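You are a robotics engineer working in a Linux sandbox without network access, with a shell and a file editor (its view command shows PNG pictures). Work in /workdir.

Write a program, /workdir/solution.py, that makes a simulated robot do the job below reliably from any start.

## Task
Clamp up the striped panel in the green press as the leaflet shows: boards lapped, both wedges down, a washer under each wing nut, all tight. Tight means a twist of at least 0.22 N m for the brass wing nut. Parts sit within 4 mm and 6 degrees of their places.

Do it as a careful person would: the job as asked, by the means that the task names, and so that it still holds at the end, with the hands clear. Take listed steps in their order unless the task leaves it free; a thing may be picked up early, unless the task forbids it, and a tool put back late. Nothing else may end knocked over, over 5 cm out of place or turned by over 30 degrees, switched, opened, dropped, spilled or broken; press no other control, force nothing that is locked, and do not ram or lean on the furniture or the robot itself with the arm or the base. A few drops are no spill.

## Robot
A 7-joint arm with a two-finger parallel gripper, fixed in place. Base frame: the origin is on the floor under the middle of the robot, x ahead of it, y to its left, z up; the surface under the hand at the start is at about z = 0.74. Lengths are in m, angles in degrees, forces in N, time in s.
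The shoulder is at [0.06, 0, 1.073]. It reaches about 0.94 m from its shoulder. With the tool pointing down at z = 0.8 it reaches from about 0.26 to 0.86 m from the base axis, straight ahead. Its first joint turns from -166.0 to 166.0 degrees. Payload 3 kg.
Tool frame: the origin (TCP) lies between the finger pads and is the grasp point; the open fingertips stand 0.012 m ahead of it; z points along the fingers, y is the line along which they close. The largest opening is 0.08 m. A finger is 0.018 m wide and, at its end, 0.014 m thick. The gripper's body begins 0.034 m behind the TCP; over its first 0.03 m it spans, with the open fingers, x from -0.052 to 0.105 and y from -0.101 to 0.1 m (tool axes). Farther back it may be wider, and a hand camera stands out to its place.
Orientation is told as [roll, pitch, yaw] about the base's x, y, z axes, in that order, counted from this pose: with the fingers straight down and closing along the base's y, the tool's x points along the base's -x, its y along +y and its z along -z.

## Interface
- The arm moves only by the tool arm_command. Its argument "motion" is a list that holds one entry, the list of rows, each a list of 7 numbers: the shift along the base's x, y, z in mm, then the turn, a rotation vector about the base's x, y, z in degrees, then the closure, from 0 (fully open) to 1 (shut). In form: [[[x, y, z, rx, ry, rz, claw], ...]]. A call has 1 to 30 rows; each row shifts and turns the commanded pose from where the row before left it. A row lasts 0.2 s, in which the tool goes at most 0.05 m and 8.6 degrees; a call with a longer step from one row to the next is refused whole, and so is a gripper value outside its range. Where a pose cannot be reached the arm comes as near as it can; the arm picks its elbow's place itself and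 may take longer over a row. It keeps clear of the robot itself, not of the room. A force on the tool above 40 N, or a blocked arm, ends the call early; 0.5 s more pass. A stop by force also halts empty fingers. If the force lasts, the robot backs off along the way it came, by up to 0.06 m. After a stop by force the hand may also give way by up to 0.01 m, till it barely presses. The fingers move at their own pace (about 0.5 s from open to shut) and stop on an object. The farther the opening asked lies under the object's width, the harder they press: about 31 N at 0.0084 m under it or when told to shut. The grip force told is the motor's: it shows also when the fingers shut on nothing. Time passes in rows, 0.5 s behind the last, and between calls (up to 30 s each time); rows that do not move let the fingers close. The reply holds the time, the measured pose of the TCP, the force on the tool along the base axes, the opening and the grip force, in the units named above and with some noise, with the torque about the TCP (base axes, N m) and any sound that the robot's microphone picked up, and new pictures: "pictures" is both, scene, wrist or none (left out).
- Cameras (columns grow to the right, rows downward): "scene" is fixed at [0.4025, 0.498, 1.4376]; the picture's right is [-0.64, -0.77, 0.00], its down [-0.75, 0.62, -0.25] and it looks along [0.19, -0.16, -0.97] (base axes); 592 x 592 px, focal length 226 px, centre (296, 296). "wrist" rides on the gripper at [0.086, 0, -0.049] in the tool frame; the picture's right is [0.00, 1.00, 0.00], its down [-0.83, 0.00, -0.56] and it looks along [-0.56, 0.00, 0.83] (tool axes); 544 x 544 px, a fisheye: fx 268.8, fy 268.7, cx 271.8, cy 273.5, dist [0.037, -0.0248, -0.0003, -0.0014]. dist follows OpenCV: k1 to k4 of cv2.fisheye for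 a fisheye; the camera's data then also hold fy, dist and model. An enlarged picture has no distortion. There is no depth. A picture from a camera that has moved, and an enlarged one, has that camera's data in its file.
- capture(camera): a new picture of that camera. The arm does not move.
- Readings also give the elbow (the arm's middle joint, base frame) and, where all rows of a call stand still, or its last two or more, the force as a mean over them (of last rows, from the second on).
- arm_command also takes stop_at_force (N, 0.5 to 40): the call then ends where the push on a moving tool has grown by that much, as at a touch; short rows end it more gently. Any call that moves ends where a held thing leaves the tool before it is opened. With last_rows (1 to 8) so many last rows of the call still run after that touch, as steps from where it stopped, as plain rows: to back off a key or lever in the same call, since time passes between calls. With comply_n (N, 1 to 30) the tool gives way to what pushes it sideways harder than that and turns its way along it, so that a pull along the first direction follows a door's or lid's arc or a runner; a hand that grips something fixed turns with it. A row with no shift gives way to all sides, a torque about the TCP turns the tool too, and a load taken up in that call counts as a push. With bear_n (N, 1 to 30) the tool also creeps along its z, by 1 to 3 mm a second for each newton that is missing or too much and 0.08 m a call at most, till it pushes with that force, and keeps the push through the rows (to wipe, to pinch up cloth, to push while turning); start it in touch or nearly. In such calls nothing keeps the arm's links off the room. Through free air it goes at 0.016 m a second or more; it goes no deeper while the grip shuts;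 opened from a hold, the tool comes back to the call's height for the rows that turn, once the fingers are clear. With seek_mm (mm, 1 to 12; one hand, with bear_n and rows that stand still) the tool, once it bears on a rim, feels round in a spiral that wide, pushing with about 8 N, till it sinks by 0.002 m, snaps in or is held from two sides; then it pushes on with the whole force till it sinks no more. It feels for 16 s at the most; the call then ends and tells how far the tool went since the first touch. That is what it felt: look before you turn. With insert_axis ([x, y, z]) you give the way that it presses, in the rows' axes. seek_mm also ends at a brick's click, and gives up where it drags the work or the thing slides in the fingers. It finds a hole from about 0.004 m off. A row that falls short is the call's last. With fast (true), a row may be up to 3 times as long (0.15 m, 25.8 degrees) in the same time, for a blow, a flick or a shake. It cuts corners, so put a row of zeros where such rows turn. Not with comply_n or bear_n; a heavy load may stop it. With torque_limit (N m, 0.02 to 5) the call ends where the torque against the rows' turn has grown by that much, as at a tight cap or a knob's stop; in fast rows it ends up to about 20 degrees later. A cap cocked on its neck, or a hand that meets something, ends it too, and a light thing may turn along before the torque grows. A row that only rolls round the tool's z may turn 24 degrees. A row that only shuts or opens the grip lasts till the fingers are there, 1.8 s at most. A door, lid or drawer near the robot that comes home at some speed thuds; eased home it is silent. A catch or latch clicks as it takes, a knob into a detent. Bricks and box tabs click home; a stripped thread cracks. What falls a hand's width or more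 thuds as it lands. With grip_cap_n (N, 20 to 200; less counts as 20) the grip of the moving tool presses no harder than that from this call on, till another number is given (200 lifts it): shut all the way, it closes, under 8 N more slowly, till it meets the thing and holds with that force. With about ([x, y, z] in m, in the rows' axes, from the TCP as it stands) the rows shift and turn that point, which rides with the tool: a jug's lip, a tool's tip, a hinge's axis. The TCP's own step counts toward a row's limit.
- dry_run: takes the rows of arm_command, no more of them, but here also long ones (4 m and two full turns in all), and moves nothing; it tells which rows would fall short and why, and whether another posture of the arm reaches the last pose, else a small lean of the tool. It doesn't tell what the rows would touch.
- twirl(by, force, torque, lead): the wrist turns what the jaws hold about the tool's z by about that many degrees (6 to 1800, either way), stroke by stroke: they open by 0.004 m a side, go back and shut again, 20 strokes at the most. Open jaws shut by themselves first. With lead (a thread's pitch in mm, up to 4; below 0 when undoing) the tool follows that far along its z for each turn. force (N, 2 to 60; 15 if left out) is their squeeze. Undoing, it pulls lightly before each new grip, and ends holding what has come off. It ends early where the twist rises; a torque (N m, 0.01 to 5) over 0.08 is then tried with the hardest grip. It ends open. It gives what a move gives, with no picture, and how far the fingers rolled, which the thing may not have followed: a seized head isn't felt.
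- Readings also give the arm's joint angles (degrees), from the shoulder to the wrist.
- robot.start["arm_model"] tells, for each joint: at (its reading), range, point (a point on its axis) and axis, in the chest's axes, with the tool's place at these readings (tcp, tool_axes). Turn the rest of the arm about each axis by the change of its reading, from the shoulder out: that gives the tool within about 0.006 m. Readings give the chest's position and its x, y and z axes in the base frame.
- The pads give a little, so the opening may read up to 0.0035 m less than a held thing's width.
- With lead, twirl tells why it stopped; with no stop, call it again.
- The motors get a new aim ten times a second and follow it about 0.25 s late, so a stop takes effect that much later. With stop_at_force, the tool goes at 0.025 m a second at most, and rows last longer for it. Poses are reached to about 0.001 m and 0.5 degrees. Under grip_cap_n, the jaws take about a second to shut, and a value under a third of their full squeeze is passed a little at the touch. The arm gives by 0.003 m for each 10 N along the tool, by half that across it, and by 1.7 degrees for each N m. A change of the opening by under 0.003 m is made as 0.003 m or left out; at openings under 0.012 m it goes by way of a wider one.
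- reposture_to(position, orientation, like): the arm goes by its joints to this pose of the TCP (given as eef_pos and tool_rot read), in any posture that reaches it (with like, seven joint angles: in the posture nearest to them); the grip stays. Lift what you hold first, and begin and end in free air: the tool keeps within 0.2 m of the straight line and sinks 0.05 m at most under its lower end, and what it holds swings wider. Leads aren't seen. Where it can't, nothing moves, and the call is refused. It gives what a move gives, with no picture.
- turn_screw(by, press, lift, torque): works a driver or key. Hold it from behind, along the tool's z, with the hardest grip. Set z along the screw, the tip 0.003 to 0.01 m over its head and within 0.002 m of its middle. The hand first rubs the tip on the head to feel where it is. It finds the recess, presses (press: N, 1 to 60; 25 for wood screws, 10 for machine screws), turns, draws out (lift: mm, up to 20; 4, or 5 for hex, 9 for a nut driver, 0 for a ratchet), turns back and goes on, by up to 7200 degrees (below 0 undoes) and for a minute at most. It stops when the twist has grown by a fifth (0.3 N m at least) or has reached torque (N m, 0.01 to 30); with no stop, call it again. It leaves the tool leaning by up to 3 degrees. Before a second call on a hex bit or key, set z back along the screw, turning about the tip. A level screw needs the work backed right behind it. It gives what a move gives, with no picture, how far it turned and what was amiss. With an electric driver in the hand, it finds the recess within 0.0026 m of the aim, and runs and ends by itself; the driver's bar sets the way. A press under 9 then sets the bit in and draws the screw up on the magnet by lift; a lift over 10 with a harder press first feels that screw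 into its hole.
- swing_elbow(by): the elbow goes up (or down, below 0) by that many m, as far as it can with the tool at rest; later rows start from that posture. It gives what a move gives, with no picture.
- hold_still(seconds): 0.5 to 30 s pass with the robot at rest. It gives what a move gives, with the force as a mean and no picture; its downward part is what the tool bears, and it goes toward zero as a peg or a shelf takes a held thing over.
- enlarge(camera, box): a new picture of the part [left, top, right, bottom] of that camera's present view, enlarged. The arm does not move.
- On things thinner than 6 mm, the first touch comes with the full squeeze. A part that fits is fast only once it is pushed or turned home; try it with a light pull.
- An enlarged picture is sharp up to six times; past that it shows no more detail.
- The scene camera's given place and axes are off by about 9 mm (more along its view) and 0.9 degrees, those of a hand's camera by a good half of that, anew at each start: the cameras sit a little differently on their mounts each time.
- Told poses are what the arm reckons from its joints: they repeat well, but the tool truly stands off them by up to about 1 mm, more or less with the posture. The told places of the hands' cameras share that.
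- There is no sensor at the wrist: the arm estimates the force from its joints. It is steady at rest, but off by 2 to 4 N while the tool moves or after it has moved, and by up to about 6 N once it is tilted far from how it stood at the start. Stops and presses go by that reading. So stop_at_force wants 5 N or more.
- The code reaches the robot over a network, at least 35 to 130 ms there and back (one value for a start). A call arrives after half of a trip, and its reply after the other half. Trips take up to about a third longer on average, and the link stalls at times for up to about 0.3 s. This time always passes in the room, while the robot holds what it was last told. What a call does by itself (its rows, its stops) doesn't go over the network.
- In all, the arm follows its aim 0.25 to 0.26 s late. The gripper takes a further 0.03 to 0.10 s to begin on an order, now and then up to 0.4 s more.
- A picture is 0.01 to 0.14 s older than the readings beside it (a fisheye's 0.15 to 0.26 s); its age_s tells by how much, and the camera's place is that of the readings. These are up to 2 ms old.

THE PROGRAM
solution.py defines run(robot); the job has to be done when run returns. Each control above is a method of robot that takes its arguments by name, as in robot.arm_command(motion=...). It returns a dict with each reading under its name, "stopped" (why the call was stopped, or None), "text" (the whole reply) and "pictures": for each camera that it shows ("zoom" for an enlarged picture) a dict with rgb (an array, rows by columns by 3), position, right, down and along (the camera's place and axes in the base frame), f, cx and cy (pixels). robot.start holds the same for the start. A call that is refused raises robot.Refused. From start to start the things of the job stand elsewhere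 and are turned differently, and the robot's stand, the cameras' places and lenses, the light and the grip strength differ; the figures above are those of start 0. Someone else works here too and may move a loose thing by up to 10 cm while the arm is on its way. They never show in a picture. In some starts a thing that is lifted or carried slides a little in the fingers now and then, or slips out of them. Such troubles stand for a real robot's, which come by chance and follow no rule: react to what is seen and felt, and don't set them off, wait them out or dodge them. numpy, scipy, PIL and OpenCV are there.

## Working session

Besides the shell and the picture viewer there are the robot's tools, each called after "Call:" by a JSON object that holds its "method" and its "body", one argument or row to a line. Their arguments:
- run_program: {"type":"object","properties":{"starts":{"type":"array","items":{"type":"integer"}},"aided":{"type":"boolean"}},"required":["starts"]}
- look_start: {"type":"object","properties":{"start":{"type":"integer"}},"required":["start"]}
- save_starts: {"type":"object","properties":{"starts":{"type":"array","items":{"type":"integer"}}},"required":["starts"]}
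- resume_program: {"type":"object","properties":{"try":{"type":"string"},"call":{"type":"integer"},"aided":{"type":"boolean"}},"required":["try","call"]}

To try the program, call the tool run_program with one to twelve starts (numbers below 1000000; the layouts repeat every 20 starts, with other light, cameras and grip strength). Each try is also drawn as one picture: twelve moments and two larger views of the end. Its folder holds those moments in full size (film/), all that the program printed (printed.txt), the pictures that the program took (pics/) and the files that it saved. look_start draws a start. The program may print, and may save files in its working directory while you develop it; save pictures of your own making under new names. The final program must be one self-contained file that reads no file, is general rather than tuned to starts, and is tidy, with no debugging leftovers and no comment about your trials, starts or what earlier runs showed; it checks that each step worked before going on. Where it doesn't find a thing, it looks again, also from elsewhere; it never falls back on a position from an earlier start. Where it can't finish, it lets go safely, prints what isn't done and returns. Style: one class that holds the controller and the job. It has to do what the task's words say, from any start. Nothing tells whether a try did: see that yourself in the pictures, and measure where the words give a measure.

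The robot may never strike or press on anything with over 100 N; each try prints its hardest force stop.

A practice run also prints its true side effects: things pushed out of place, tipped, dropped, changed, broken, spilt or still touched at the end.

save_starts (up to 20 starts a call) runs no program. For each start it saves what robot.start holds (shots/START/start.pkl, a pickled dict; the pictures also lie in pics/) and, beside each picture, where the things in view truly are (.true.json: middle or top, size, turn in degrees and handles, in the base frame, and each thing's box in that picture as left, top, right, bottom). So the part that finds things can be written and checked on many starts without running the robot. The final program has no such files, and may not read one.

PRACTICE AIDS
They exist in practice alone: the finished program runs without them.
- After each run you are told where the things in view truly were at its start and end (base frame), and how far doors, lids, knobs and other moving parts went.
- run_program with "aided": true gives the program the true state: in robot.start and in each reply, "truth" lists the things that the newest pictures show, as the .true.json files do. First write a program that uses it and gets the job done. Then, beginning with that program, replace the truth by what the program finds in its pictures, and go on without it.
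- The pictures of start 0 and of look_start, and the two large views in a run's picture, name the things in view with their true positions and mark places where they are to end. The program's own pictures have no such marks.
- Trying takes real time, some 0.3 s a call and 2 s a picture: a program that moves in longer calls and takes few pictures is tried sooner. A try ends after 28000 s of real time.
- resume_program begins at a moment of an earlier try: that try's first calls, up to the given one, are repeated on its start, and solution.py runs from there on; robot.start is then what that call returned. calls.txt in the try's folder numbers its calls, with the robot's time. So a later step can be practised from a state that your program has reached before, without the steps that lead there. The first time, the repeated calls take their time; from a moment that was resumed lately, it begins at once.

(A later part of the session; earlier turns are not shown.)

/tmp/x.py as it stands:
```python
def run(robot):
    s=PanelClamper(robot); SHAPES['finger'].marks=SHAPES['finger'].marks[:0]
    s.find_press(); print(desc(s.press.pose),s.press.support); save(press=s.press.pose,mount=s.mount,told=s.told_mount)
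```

```bash
cd /workdir && ls dev dev/src* | head -120 && wc -l src/* dev/src/* 2>/dev/null; cat dev/build.sh
```

```text
dev:
after.sh
air.py
aside.py
build.sh
cal.pkl
cal.py
cmp.py
collect.py
cross.py
data.py
ed.py
fails.sh
full.py
hook.py
ident.py
lib.py
lies.py
mats.py
meas.py
mk.py
mont.py
notch.py
off.py
placed.py
plans.py
ready.py
seg.sh
show.py
slide.py
smoke.py
src4
src5
src6
src7
src8
src9
torq.py
why.py
xlib.py

dev/src4:
a_geometry.py
b_vision.py
c_motion.py
d_find.py
e_arm.py
f_stock.py
g_handle.py

dev/src5:
a_geometry.py
b_vision.py
c_motion.py
d_find.py
e_arm.py
f_stock.py
g_handle.py
h_job.py
z_run.py

dev/src6:
a_geometry.py
b_vision.py
c_motion.py
d_find.py
e_arm.py
f_stock.py
g_handle.py
h_job.py
z_run.py

dev/src7:
a_geometry.py
b_vision.py
c_motion.py
d_find.py
e_arm.py
f_stock.py
g_handle.py
h_job.py
z_run.py

dev/src8:
a_geometry.py
b_vision.py
c_motion.py
d_find.py
e_arm.py
f_stock.py
g_handle.py
h_job.py
z_run.py

dev/src9:
a_geometry.py
b_vision.py
c_motion.py
d_find.py
e_arm.py
f_stock.py
g_handle.py
h_job.py
z_run.py
   323 src/a_geometry.py
   233 src/b_vision.py
   194 src/c_motion.py
   328 src/d_find.py
   227 src/e_arm.py
   173 src/f_stock.py
   436 src/g_handle.py
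   212 src/h_job.py
     4 src/z_run.py
  2130 total
#!/bin/sh
# build.sh            -> final solution.py ; build.sh x.py -> with dev hook and x.py's run()
cd /workdir
if [ -n "$1" ]; then cat src/[a-y]_*.py dev/hook.py "$@" > solution.py; else cat src/[a-z]_*.py > solution.py; fi
python3 -m py_compile solution.py
```

```bash
cd /workdir && cat src/c_motion.py src/g_handle.py
```

```text
# ---------------------------------------------------------------- paths

CRUISE_Z = BENCH_Z + 0.11
LANE = (-0.36, -0.07, 0), (0.36, -0.03, 1)
APPROACH = 0.045
MOST_LEAN = 60
RELEASE_SLACK = 3 * MM
HAND_MARGIN = 2.2 * MM
SIDESTEP = np.array([5, 3, 8]) * MM
FEELERS = np.array([(0, 0), (0, 0), (1.1, 0), (-1.1, 0), (0, 1), (0, -1)]) * MM
STILL = np.zeros(6)


class Mishap(Exception):
    """A step did not go as planned."""


class OutOfReach(Mishap):
    """The arm cannot come to a pose."""


def lean_of(tool):
    return angle_between(tool[:3, 2], -UP)


def lean_and_yaw(frame):
    """A tool pose as a lean from the vertical, then a yaw that the wrist reaches without wrapping."""
    lean = rotation_between(-UP, frame[:3, 2])
    middle = heading(frame[:3, 3]) + 45
    yaw = middle + wrapped(heading(-lean.T @ frame[:3, 0]) - middle)
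    return turn(UP, -yaw) @ Rotation.from_matrix(lean).as_rotvec(degrees=True), yaw


def poses_between(start, end, stride):
    """The poses of a straight move, a row apart. A last row of 3 mm lands the arm within about 0.2 mm."""
    (lean, yaw), (end_lean, end_yaw) = lean_and_yaw(start), lean_and_yaw(end)
    shift = end[:3, 3] - start[:3, 3]
    length = np.linalg.norm(shift) / MM
    angle = abs(end_yaw - yaw) + np.linalg.norm(end_lean - lean)
    if length < 0.05 and angle < 0.05:
        return [start]
    tail = 3 / length if length > 6 and stride > 3 else 0
    rows = int(np.ceil(max(length * (1 - tail) / stride, angle / 8)))
    shares = np.unique([*np.linspace(0, 1 - tail, rows + 1), 1])
    axes = [turn(UP, yaw + (end_yaw - yaw) * share) @ turn(lean + (end_lean - lean) * share, 1) @ FINGERS_DOWN
            for share in np.minimum(shares / (1 - tail), 1)]
    return [pose(start[:3, 3] + shift * share, rotation) for share, rotation in zip(shares, axes)]


def rows_between(start, end, stride):
    way = poses_between(start, end, stride)
    return [np.r_[(after - before)[:3, 3] / MM,
                  Rotation.from_matrix(after[:3, :3] @ before[:3, :3].T).as_rotvec(degrees=True)]
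            for before, after in zip(way, way[1:])]


def roll_rows(degrees, stride=22.5):
    """Rows that turn the hand about the vertical, clockwise if below 0."""
    count = max(1, int(np.ceil(abs(degrees) / stride)))
    return [(0, 0, 0, 0, 0, degrees / count)] * count


def along_tool(tool, length):
    return shifted(tool, tool[:3, 2] * length)


def hand_gap(tool, opening, obstacles, most=6 * MM):
    """How far the hand is from the bench and the obstacles, up to a most."""
    hand = hand_parts(tool, opening, "body")
    most = min(most, *(lowest(part) - BENCH_Z for part in hand))
    for part, obstacle in product(hand, obstacles):
        if most > 0:
            most = gap_between(part, obstacle, most)
    return most


# ---------------------------------------------------------------- grips and places

NUT_GRIP = 10.5 * MM
NUT_FLATS = 22.5


def grips(centre, width, yaws, pitches=(0,), shifts=(0,), backs=(0,), sides=(0,), rolls=(0,), cost=0.0,
          exact=True):
    """Tool poses in a part's axes (mm). Only an exact grip will do to put the part into the press.

    Shifts go along the part, the first being the best; backs and sides move the pads off the centre.
    """
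    return [SimpleNamespace(
        pose=pose((centre + shift * tool_axes(yaw)[:, 0]) * MM, tool_axes(yaw, pitch) @ turn((1, 0, 0), roll))
        @ pose((side * MM, 0, -back * MM)), width=width * MM, exact=exact,
        cost=cost + abs(pitch) / 30 + abs(roll) / 10 + abs(shift - shifts[0]) / 25 + (back + abs(side)) / 3)
        for yaw, pitch, shift, back, side, roll in product(yaws, pitches, shifts, backs, sides, rolls)]


def board_grips(middle, width):
    """A board goes into the press held by its upper half. To move it, it may also be held by its full width."""
    top, yaws, pitches = (middle, 0, 14.2), (90, -90), (0, -15, 15, -30, 30)
    return (grips(top, width, yaws, shifts=(8, -6, 25))
            + grips(top, width, yaws, pitches, (0, -20, 20), exact=False)
            + grips(top, width, yaws, backs=(1.2,), cost=2, exact=False)
            + grips((0, 0, 6), 36.5, yaws, pitches, (0, -25, 25, -45, 45, -65, 65), (0, 2, 4), cost=0.5, exact=False))


GRIPS = {
    "caul": grips((0, 0, 12), 22, (0, 180), shifts=(42, 30, 55, 70), backs=(0, 2))
    + grips((0, 0, 12), 22, (0, 180), [20], shifts=(30, 25, 20, 15, 10), backs=(0, 2), cost=0.5)
    + grips((0, 0, 10), 22, (0, 180), (0, -20, 20, -35, 35), (0, *range(-130, 131, 20)), (0, 3), exact=False)
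    + grips((0, 0, 0), 16, (0, 180), shifts=(0, -40, 40, -80, 80), backs=(15,), rolls=(90, -90), exact=False),
    "first board": board_grips(-3.1, 29.8),
    "lapped board": board_grips(-3.1, 29.8),
    "last board": board_grips(0, 36),
    "wedge": [grip for width, yaws in ((25.2, (90, -90)), (22, (0, 180))) for grip in
              grips((0, 0, 19), width, yaws, (0, -15, 15), backs=(0, 4, 8))
              + grips((0, 0, 12), width, yaws, range(-135, 136, 5), backs=(3, 7, 10), exact=False)]
    + [grip for height, yaw in product((0, -10, 10, -20, 20), range(0, 360, 90)) for grip in
       grips((0, 0, height), 22.6 + height / 9 if yaw % 180 else 22, [yaw], (-115, -90, -65, 65, 90, 115),
             backs=(7, 12, 15), rolls=(0, -15, 15), cost=6 + abs(height) / 10, exact=False)]
    + grips((0, 0, 0), 52, range(0, 360, 15), backs=(5, 10), rolls=(90, -90), exact=False),
    "washer": grips((0, 0, 10.8), 24, range(0, 360, 15)),
    "nut": grips(UP * NUT_GRIP / MM, 19.1, (-NUT_FLATS, 180 - NUT_FLATS), backs=(0, 2))
    + grips(UP * NUT_GRIP / MM, 19.1, (NUT_FLATS, 180 + NUT_FLATS, 0, 180), backs=(0, 2), cost=0.3)
    + grips((0, 0, 4), 19.1, (0, 180), range(-45, 46, 15), backs=(3, 6), cost=1, exact=False)
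    + grips((0, 0, 10), 40.2, (90, -90), range(-165, 166, 3), backs=(6, 9), sides=(0, -6, 6), exact=False)
    + grips((0, 0, 7), 39.5, (90, -90), range(-165, 166, 5), backs=(9,), sides=(0, -6, 6), cost=6, exact=False)
    + grips((0, 0, 10), 39.3, (70, 110, -70, -110), range(-105, 106, 5), backs=(4, 6), sides=(0, -6, 6), cost=3,
            exact=False),
}


def order(kind, x, y, z, turns=(0, 180), most_drop=20, walnut=False):
    """A place in the press (mm), the ways that a part may be turned there and how far it may slide in."""
    return SimpleNamespace(kind=kind, walnut=walnut, most_drop=most_drop * MM,
                           seats=[pose(np.array([x, y, z]) * MM, turn(UP, angle)) for angle in turns])


PANEL = [("first board", True), ("lapped board", False), ("lapped board", True),
         ("lapped board", False), ("lapped board", True), ("last board", False)]
FIRST_BOARD_X, BOARD_PITCH, BOARD_GAP = -83.2, 30, 0.7
WEDGE_DOWN = 64.7
THREAD_PITCH = 1.25 * MM
NUT_GAP = 0.2 * MM
NUT_SWEEP = 0.05
NUT_TORQUES = (0.5, 0.7)
STROKE_END = -45
# From which tilt and height a part that is let go still comes to rest upright.
RIGHTS_ITSELF = {"caul": (46, 30 * MM), "board": (20, 6 * MM), "wedge": (12, 6 * MM), "washer": (20, 6 * MM),
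                 "nut": (44, 6 * MM)}
UPRIGHT = 0.67
ONLY_MOVED, SHUNNED = 50, 7
MAT_PLACES = (0.33, -0.33)
SEARCH_ROUNDS = [(MAT_PLACES, 0.34), ((0.4, 0, -0.4), 0.28), ((0.5, 0.2, -0.2, -0.5), 0.24)]
ATTEMPTS = 6


def cheapest_first(pairs):
    return sorted(pairs, key=lambda pair: pair[1])


def ways_to_stand(kind, grip):
    """(attitude, cost) pairs in which a gripped part can be let go over a mat so that it ends upright."""
    most_tilt, most_drop = RIGHTS_ITSELF[family_of(kind)]
    axis, ways = unit(np.cross(grip.pose[:3, 2], -UP)), []
    for tilt in np.arange(0, min(lean_of(grip.pose), most_tilt) + 0.1, 2)[::-1]:
        tool = resting(kind, (0, 0), turn(axis, tilt), most_drop).pose @ grip.pose
        if min(map(lowest, hand_parts(tool, grip.width + 2 * RELEASE_SLACK, "body"))) < HAND_MARGIN:
            break
        ways.append((turn(axis, tilt), tilt / 3))
    return ways[-5:]


def behind(part, way, axes, level):
    """The tool's pose with the shut fingers just over a level, ready to push a part along a way."""
    tips = block((-9, 9), (-14.4, 14.4), (-4, 12)) * MM @ axes.T
    corners = part.shape.points @ part.pose[:3, :3].T
    place = part.pose[:3, 3] + way * ((corners @ way).min() - (tips @ way).max() - 4 * MM)
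    return pose((*place[:2], level + 2 * MM - tips[:, 2].min()), axes)


def settled(kind, frame, level):
    """A part as it comes to rest on a level: upright if it nearly is, else in the same attitude."""
    righted = rotation_between(frame[:3, 2], UP) if frame[2, 2] > UPRIGHT else np.eye(3)
    return resting(kind, frame[:3, 3], righted @ frame[:3, :3], level)


def sits_at(part, goal):
    """Whether a part is upright, in line and close to a goal; wedges and nuts may be higher or lower."""
    off = inverse(goal) @ part.pose
    below, above = {"wedge": (6, 15), "nut": (10, 2)}.get(part.kind, (2.5, 2.5))
    in_line = part.kind in ("washer", "nut") or abs(wrapped(heading(off[:3, 0]), 180)) < 5
    return (np.linalg.norm(off[:2, 3]) < 4 * MM and -below < off[2, 3] / MM < above
            and angle_between(off[:3, 2], UP) < 5 and in_line)

    # ------------------------------------------------------------ planning

    def obstacles(self, without=None):
        return [part for part in self.furniture + self.fixed + self.loose if part is not without]

    def reaches(self, tool):
        """Whether the arm comes to a pose and to one before it, with reach to spare and its wrist clear."""
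        for back in (APPROACH, 0):
            joints = self.joints_for(along_tool(tool, -back))
            if joints is None or joints[3] < 37 or abs(joints[4]) > 115 or not -190 < joints[6] < 100:
                return False
            links = [thing("flange", along_tool(tool, -back)),
                     thing("wrist", pose(apply(self.chest, arm_frames(self.arm, joints)[0][5])))]
            if (min(map(lowest, links)) < BENCH_Z + 0.015
                    or any(gap_between(*pair, 0.01) < 0.01 for pair in product(links, self.obstacles()))):
                return False
        return True

    def pick_option(self, part, at, grip):
        """The slack of each finger and the risk of taking a part at a pose by a grip, or None."""
        tool = at @ grip.pose
        if lean_of(tool) > MOST_LEAN:
            return None
        obstacles = self.obstacles(without=part)
        gaps = {}
        for slack in (5 * MM, 3.2 * MM, 2 * MM):
            gaps[slack] = min(slack, hand_gap(tool, grip.width + 2 * slack, [*obstacles, thing(part.kind, at)]))
            if gaps[slack] > 0.7 * slack:
                break
        slack = max(gaps, key=lambda slack: round(gaps[slack], 4))
        if gaps[slack] < 0.5 * MM:
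            return None
        gap = min(gaps[slack], hand_gap(tool, grip.width, obstacles),
                  hand_gap(along_tool(tool, -0.012), grip.width + 2 * slack, obstacles))
        if gap < 0.5 * MM or not self.reaches(tool):
            return None
        shunned = sum(np.abs(tool - failed).max() < 0.02 for failed in self.failed_picks)
        stretch = max(0.0, 46 - self.joints_for(tool)[3]) / 3
        return slack, lean_of(tool) / 30 + max(0.0, 3 - gap / MM) + stretch + SHUNNED * shunned

    def release_height(self, part, tool, width, most):
        """How far over a pose the hand must let go of a part to touch nothing, or None."""
        obstacles = self.obstacles(without=part)

        def clear(rise):
            return all(hand_gap(shifted(tool, UP * rise), width + extra, obstacles, HAND_MARGIN) >= HAND_MARGIN
                       for extra in (2 * RELEASE_SLACK, 0))

        rises = np.arange(0, most + 0.1 * MM, 0.5 * MM)
        first = 0 if clear(0) else bisect_left(rises, True, key=clear) if clear(most) else None
        if first is None or first == len(rises) or not self.reaches(shifted(tool, UP * rises[first])):
            return None
        return rises[first]

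    def landing(self, part, grip, goals, most_drop, budget=np.inf, known=None):
        """The best of some (goal, cost) pairs, given cheapest first, to bring a gripped part to, or None."""
        best, known = None, {} if known is None else known
        for goal, cost in islice(goals, 48):
            if cost >= budget:
                break
            tool = goal @ grip.pose
            key = tuple(tool.round(4).ravel())
            if key not in known:
                known[key] = self.release_height(part, tool, grip.width, most_drop)
            if known[key] is not None and cost + known[key] / (5 * MM) < budget:
                budget = cost + known[key] / (5 * MM)
                best = SimpleNamespace(part=part, grip=grip, goal=goal, drop=known[key], cost=budget)
        return best

    def plan(self, part, grips, goals_for, most_drop):
        """The cheapest way to take a part and to bring it to one of the goals for that grip, or None."""
        best, least, known = None, np.inf, {}
        for grip in sorted(grips, key=lambda grip: grip.cost):
            option = grip.cost < least and self.pick_option(part, part.pose, grip)
            if option:
                slack, risk = option
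                plan = self.landing(part, grip, goals_for(grip), most_drop, least - grip.cost - risk, known)
                if plan:
                    plan.slack, plan.risk, plan.cost = slack, risk, plan.cost + grip.cost + risk
                    best, least = plan, plan.cost
        return best

    def plan_for_press(self, part, place):
        """Brings a part to its place with the camera looking ahead, or with a nut, ready for a half turn."""
        goals = [self.press.pose @ seat for seat in place.seats]
        facing = self.facing
        if part.kind == "nut":
            facing = heading(goals[0][:3, 3]) + STROKE_END + 180

        def goals_for(grip):
            return cheapest_first((goal, abs(wrapped(heading(-(goal @ grip.pose)[:3, 0]) - facing)) / 120)
                                  for goal in goals)

        return self.plan(part, [grip for grip in GRIPS[part.kind] if grip.exact], goals_for, place.most_drop)

    def room_on(self, mat, part):
        """A function that tells how far points on a mat are from its edges and from other things."""
        step, corner = 4 * MM, SHAPES["mat"].points.max(0)[:2]

        def cells(points):
            return ((apply(inverse(mat.pose), points)[..., :2] + corner) / step + 1).astype(np.int32)

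        free = np.pad(np.ones((2 * corner[::-1] / step).astype(int), np.uint8), 1)
        for other in self.obstacles(without=part):
            if other.kind != "mat":
                cv2.fillConvexPoly(free, cv2.convexHull(cells(apply(other.pose, other.shape.points))), 0)
        room = cv2.distanceTransform(free, cv2.DIST_L2, 3) * step
        return lambda points: sample(room, cells(points), 0)

    def goals_aside(self, part):
        """A function that gives (goal, cost) pairs on the mats for a grip.

        The part is stood upright where an exact grip can take it; failing that it is only moved to
< truncated lines 309-333 >
...        if key not in known:
                known[key] = any(self.pick_option(part, settled(part.kind, goal, MAT_Z).pose, grip)
                                 for grip in (exact if goal[2, 2] > UPRIGHT else righting))
            return known[key]

        def goals_for(grip):
            goals = []
            for attitude, cost in ways_to_stand(part.kind, grip) or [(part.pose[:3, :3], ONLY_MOVED)]:
                tool_yaw = lean_and_yaw(pose(rotation=attitude) @ grip.pose)[1]
                goals += spots_for(turn(UP, -tool_yaw) @ attitude, cost)
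            return (pair for pair in cheapest_first(goals) if handy(pair[0]))

        return goals_for

    def plan_push(self, part):
        """The shortest push of the shut fingers that brings a part to where it can be taken, or None."""
        obstacles, middle = self.obstacles(without=part), part.pose[:3, 3]
        top = apply(part.pose, part.shape.points)[:, 2].max()
        levels = [level for level in (BENCH_Z, MAT_Z, lowest(part)) if level < top - 3.5 * MM]
        leans = spins(unit(np.cross(middle, UP)), (0, 15, 35) if np.hypot(*middle[:2]) > 0.6 else (0, -20))
        angles = range(0, 360, 90 if part.shape.radius > 0.05 else 45)
        for length, angle in product((0.02, 0.035, 0.05, 0.07), angles):
            way = turn(UP, heading(long_axis(part)) + angle)[:, 0]
            moved = [thing(part.kind, shifted(part.pose, way * length * share)) for share in (0.3, 0.6, 1)]
            goal = settled(part.kind, moved[-1].pose, height_under(middle + way * length, self.mats + self.fixed))
            if (apply(inverse(self.bench), goal.pose[:3, 3])[1] < BENCH_FRONT + 0.02
                    or any(gap_between(*pair) < -1.5 * MM for pair in product([*moved, goal], obstacles))):
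                continue
            for lean, level, twist in product(leans, levels, (90, -90, 0, 180)):
                start = behind(part, way, lean @ tool_axes(heading(way) + twist), level)
                path = [shifted(start, way * step) for step in np.linspace(0, length + 4 * MM, 4)]
                if all(hand_gap(tool, 0, obstacles) > MM and self.reaches(tool) for tool in path):
                    if any(self.pick_option(part, goal.pose, grip) for grip in GRIPS[part.kind]):
                        return SimpleNamespace(part=part, start=start, end=path[-1], goal=goal.pose)
                    break
        return None

    # ------------------------------------------------------------ handling

    def lower(self, target, force=8):
        """Goes to a pose, the last stretch slowly; tells whether it got there without a touch."""
        way = target[:3, 3] - self.tool[:3, 3]
        near = shifted(target, -unit(way) * min(np.linalg.norm(way), 0.012))
        rows = rows_between(self.tool, near, 4.5) + rows_between(near, target, 2.5)
        return self.command(rows, stop_at_force=force)

    def look_at(self, part, margin=0.01, ahead=0.03):
        """A picture of a part, or of as much of it as is not farther ahead of the fingers than this."""
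        points = apply(inverse(self.tool) @ part.pose, part.shape.skin)
        points = points[points[:, 0] > min(-ahead, points[:, 0].max() - 0.06)]
        return self.look(apply(self.tool, points + margin * unit(points - points.mean(0))))

    def see_again(self, part):
        """Takes a part off the loose ones, makes sure that it is still there and corrects its pose."""
        self.loose.remove(part)
        self.wanted = part
        fit(part, [self.look_at(part)], self.obstacles(), reach=2.5, doubt=spread((1.5, 1.5, 0.4), (0.5, 0.5, 1.5)))
        if part.support < 0.35:
            raise Mishap(f"the {part.kind} is no longer where it was")

    def pick(self, plan):
        part, grip = plan.part, plan.grip
        self.failed_picks.append(part.pose @ grip.pose)
        self.set_opening(grip.width + 2 * plan.slack)
        self.travel(along_tool(part.pose @ grip.pose, -APPROACH), rest=2)
        self.see_again(part)
        tool = part.pose @ grip.pose
        self.move(along_tool(tool, -0.028), stride=15)
        if not self.lower(tool) or np.linalg.norm((self.tool - tool)[:3, 3]) > 2 * MM:
            raise Mishap(f"the fingers did not get round the {part.kind}")
        self.set_opening(0)
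        if not -4.5 * MM < self.opening - grip.width < 2 * MM:
            raise Mishap(f"the fingers did not close on the {part.kind}")
        self.failed_picks.pop()
        part.taken_as = shifted(inverse(grip.pose), (inverse(self.tool) @ tool)[:3, 3] * (1, 0, 1))
        if not self.move(shifted(self.tool, 0.015 * UP), stride=5, stop_at_force=12):
            raise Mishap(f"the {part.kind} did not come up")
        part.grip, part.in_hand, self.held = grip, part.taken_as, part

    def see_in_hand(self):
        """Finds how the held part sits in the fingers, which square it but may let it slide.

        Between two pictures the hand comes down a little, so that only the part keeps its place in them.
        """
        part, views = self.held, []
        for step in (None, SIDESTEP):
            if step is not None:
                self.move(self.tool @ pose(step), stride=6, rest=2)
            if self.opening < 2.5 * MM:
                raise Mishap(f"the {part.kind} has slipped out of the fingers")
            views.append(self.look_at(thing(part.kind, self.tool @ part.taken_as), 0.014, 0.09))
        view = views[1]
        view.layers += views[0].layers
        part.pose = view.tool @ part.taken_as
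        twists = spins((0, 1, 0), range(-24, 25, 3)) + spins(UP, (NUT_FLATS, -NUT_FLATS)) * (part.kind == "nut")
        doubts = spread((2, 0.3, 0.35), (0.3, 1.5, 0.3)), spread((4, 0.3, 4), (0.3, 5, 0.3))
        stayed = relocate(part, view, (), view.tool, twists, (12, 0, 9), doubts)
        if part.support < 0.2:
            raise Mishap(f"the {part.kind} does not sit well in the fingers")
        part.in_hand = inverse(view.tool) @ part.pose
        if not stayed:
            part.taken_as = part.in_hand

    def let_go(self):
        width, self.held = self.held.grip.width, None
        self.set_opening(width + 2 * RELEASE_SLACK)
        self.move(along_tool(self.tool, -APPROACH), stride=12, rest=2)

    def lay_aside(self, plan):
        """Sets the held part down on a mat, and sees how it has come to lie."""
        part = self.held
        self.travel(shifted(plan.goal, UP * 0.04) @ plan.grip.pose, rest=2)
        with suppress(Mishap):
            self.see_in_hand()
        target = plan.goal @ inverse(part.in_hand)
        drop = self.release_height(part, target, part.grip.width, plan.drop + 4 * MM)
        self.lower(shifted(plan.goal, UP * plan.drop) @ plan.grip.pose if drop is None
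                   else shifted(target, UP * drop))
        self.let_go()
        part.pose, self.wanted = plan.goal, None
        self.find_again(part, stayed=True)

    def push(self, plan):
        """Pushes a part along the bench, and sees how it has come to lie."""
        part = plan.part
        self.set_opening(0)
        self.travel(along_tool(plan.start, -APPROACH), rest=2)
        self.see_again(part)
        if not self.lower(plan.start):
            raise Mishap(f"the fingers did not get behind the {part.kind}")
        self.move(plan.end, stride=4, stop_at_force=12)
        self.move(shifted(self.tool, 3 * MM * unit((plan.start - plan.end)[:3, 3])))
        part.pose, self.wanted = plan.goal, None
        self.find_again(part, stayed=True)

    def plan_aside(self, parts):
        """The best way to lay one of some parts aside, or None."""
        plans = []
        for part in reversed(parts):
            if all(plan.cost > ONLY_MOVED for plan in plans):
                most_drop = RIGHTS_ITSELF[family_of(part.kind)][1]
                plans += filter(None, [self.plan(part, GRIPS[part.kind], self.goals_aside(part), most_drop)])
        return min(plans, key=lambda plan: plan.cost, default=None)

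    def make_handy(self, parts):
        """None of these parts can be taken as its place needs it: moves one of them, or what hems it in."""
        plan = self.plan_aside(parts)
        push = None if plan and plan.risk < SHUNNED else next(filter(None, map(self.plan_push, parts)), None)
        if push:
            return self.push(push)
        plan = plan or self.plan_aside([other for other in self.loose if other not in parts
                                        and any(gap_between(part, other, 0.03) < 0.03 for part in parts)])
        if plan is None:
            self.wanted = parts[0]
            self.loose.remove(parts[0])
            raise Mishap(f"there is no way to take the {parts[0].kind}")
        self.pick(plan)
        return self.lay_aside(plan)

    def fetch(self, place):
        """Takes a part for a place; returns the seat that its grip suits."""
        for _ in range(5):
            self.lift_elbow()
            parts = self.parts_for(place)
            if not parts:
                raise Mishap(f"no {place.kind} was found")
            parts = list(filter(self.on_press, parts)) or parts
            plans = []
            for part in parts:
                if all(plan.risk > 0.8 for plan in plans):
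                    plans += filter(None, [self.plan_for_press(part, place)])
            if plans:
                plan = min(plans, key=lambda plan: plan.cost)
                self.pick(plan)
                return inverse(self.press.pose) @ plan.goal
            self.make_handy(parts)
        raise Mishap(f"the {place.kind} does not come to lie as it is needed")

    def free_hand(self):
        """After a mishap: sets down what is still held, opens the fingers and draws back."""
        self.command([STILL] * 2)
        part = self.held
        if part:
            part.pose = self.tool @ part.in_hand
        if part and self.opening > 2.5 * MM:
            self.move(shifted(self.tool, 0.02 * UP), stride=6)
            plan = self.landing(part, part.grip, self.goals_aside(part)(part.grip), 0.02)
            if plan is None:
                raise Mishap(f"there is no room to set the {part.kind} down")
            self.lay_aside(plan)
        else:
            self.held = None
            if self.claw == 1 and self.opening > 2.5 * MM:
                self.set_opening(self.opening + 0.008)
            self.move(along_tool(self.tool, -APPROACH), stride=12)

    def recover(self):
        self.free_hand()
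        self.set_opening(FULL_OPENING)
        self.find_press_again()
        part, self.wanted = self.wanted, None
        if part:
            self.find_again(part, stayed=self.on_press(part))

    def persist(self, what, action, *arguments):
        """Does something, and tries anew after a mishap."""
        for attempt in range(ATTEMPTS):
            try:
                if attempt:
                    self.recover()
                return action(*arguments)
            except Mishap as mishap:
                print(f"A try with the {what} failed: {mishap}.")
        raise Mishap(f"every try with the {what} failed")

    def install(self, place, put):
        """Fetches a part and puts it in its place, unless a try that seemed to fail has left it there."""
        def attempt():
            for part, seat in product(self.loose, place.seats):
                if part.kind == place.kind and sits_at(part, self.press.pose @ seat):
                    self.loose.remove(part)
                    return self.count_in(part)
            return put(self.fetch(place), place.most_drop)

        return self.persist(place.kind, attempt)

    # ------------------------------------------------------------ putting parts in

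    def hand_at(self, x, y, z):
        """The tool's pose at a point of the press (mm), the fingers closing along the press."""
        return pose(apply(self.press.pose, np.array([x, y, z]) * MM),
                    tool_axes(self.facing))

    def hover(self, seat):
        """Holds the part just over its seat; returns the tool's pose that would put it there."""
        part, rise = self.held, 0.0

        def tool_over_seat(height):
            return self.press.pose @ shifted(seat, UP * height) @ inverse(part.in_hand)

        def check_press():
            part.pose = self.tool @ part.in_hand
            view = self.look(apply(self.tool, block((-30, 75), (-60, 60), (5, 50)) * MM))
            if not self.follow_press(view, [part]):
                raise Mishap("the press is no longer where it was")

        while min(gap_between(self.carried(tool_over_seat(rise))[-1], other) for other in self.fixed) < 3 * MM:
            rise += MM
        self.travel(tool_over_seat(rise + 0.03), rest=2)
        check_press()
        for _ in range(3):
            before = part.in_hand
            self.move(tool_over_seat(rise + 0.012) @ pose(-SIDESTEP), stride=6, rest=2)
            check_press()
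            self.see_in_hand()
            if angle_between(before[:3, 2], part.in_hand[:3, 2]) < 4:
                break
        self.move(tool_over_seat(rise + 0.006), tool_over_seat(rise), stride=6, rest=1)
        self.settle(tool_over_seat(rise), 0.25 * MM)
        return tool_over_seat(0)

    def insert(self, seat, most_drop, force=8, short=2 * MM):
        """Lowers the held part toward its seat, as far as the hand has room. If it sticks, tries beside that."""
        part = self.held
        for aside in FEELERS:
            seated = self.hover(shifted(seat, (seat @ inverse(part.in_hand))[:3, :2] @ aside))
            drop = self.release_height(part, seated, part.grip.width, most_drop + 4 * MM)
            if drop is None:
                raise Mishap(f"the {part.kind} has slid too far in the fingers")
            self.lower(shifted(seated, UP * drop), force)
            if self.tool[2, 3] < seated[2, 3] + drop + short:
                return
            self.move(shifted(self.tool, 0.01 * UP), stride=5)
        raise Mishap(f"the {part.kind} did not go in")

    def see_placed(self, part, seat):
        """Finds a part that was let go near its seat; tells whether it sits there."""
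        part.pose = self.press.pose @ seat
        view = self.look(apply(self.tool, block((-60, 90), (-80, 80), (45, 80)) * MM))
        self.follow_press(view, [part])
        part.pose = self.press.pose @ seat
        relocate(part, view, self.fixed, part.pose, spins(UP, np.linspace(-3, 3, 9)), (6, 0, 0),
                 [spread((2, 0.7, 0.7), 1)] * 2)
        return part.support > 0.28 and sits_at(part, self.press.pose @ seat)

    def count_in(self, part):
        part.seat, self.wanted = inverse(self.press.pose) @ part.pose, None
        self.placed.append(part)
        return part

    def put(self, seat, most_drop):
        part = self.held
        self.insert(seat, most_drop)
        self.let_go()
        if not self.see_placed(part, seat):
            part.pose = self.press.pose @ seat
            raise Mishap(f"the {part.kind} does not sit in its place")
        return self.count_in(part)
```

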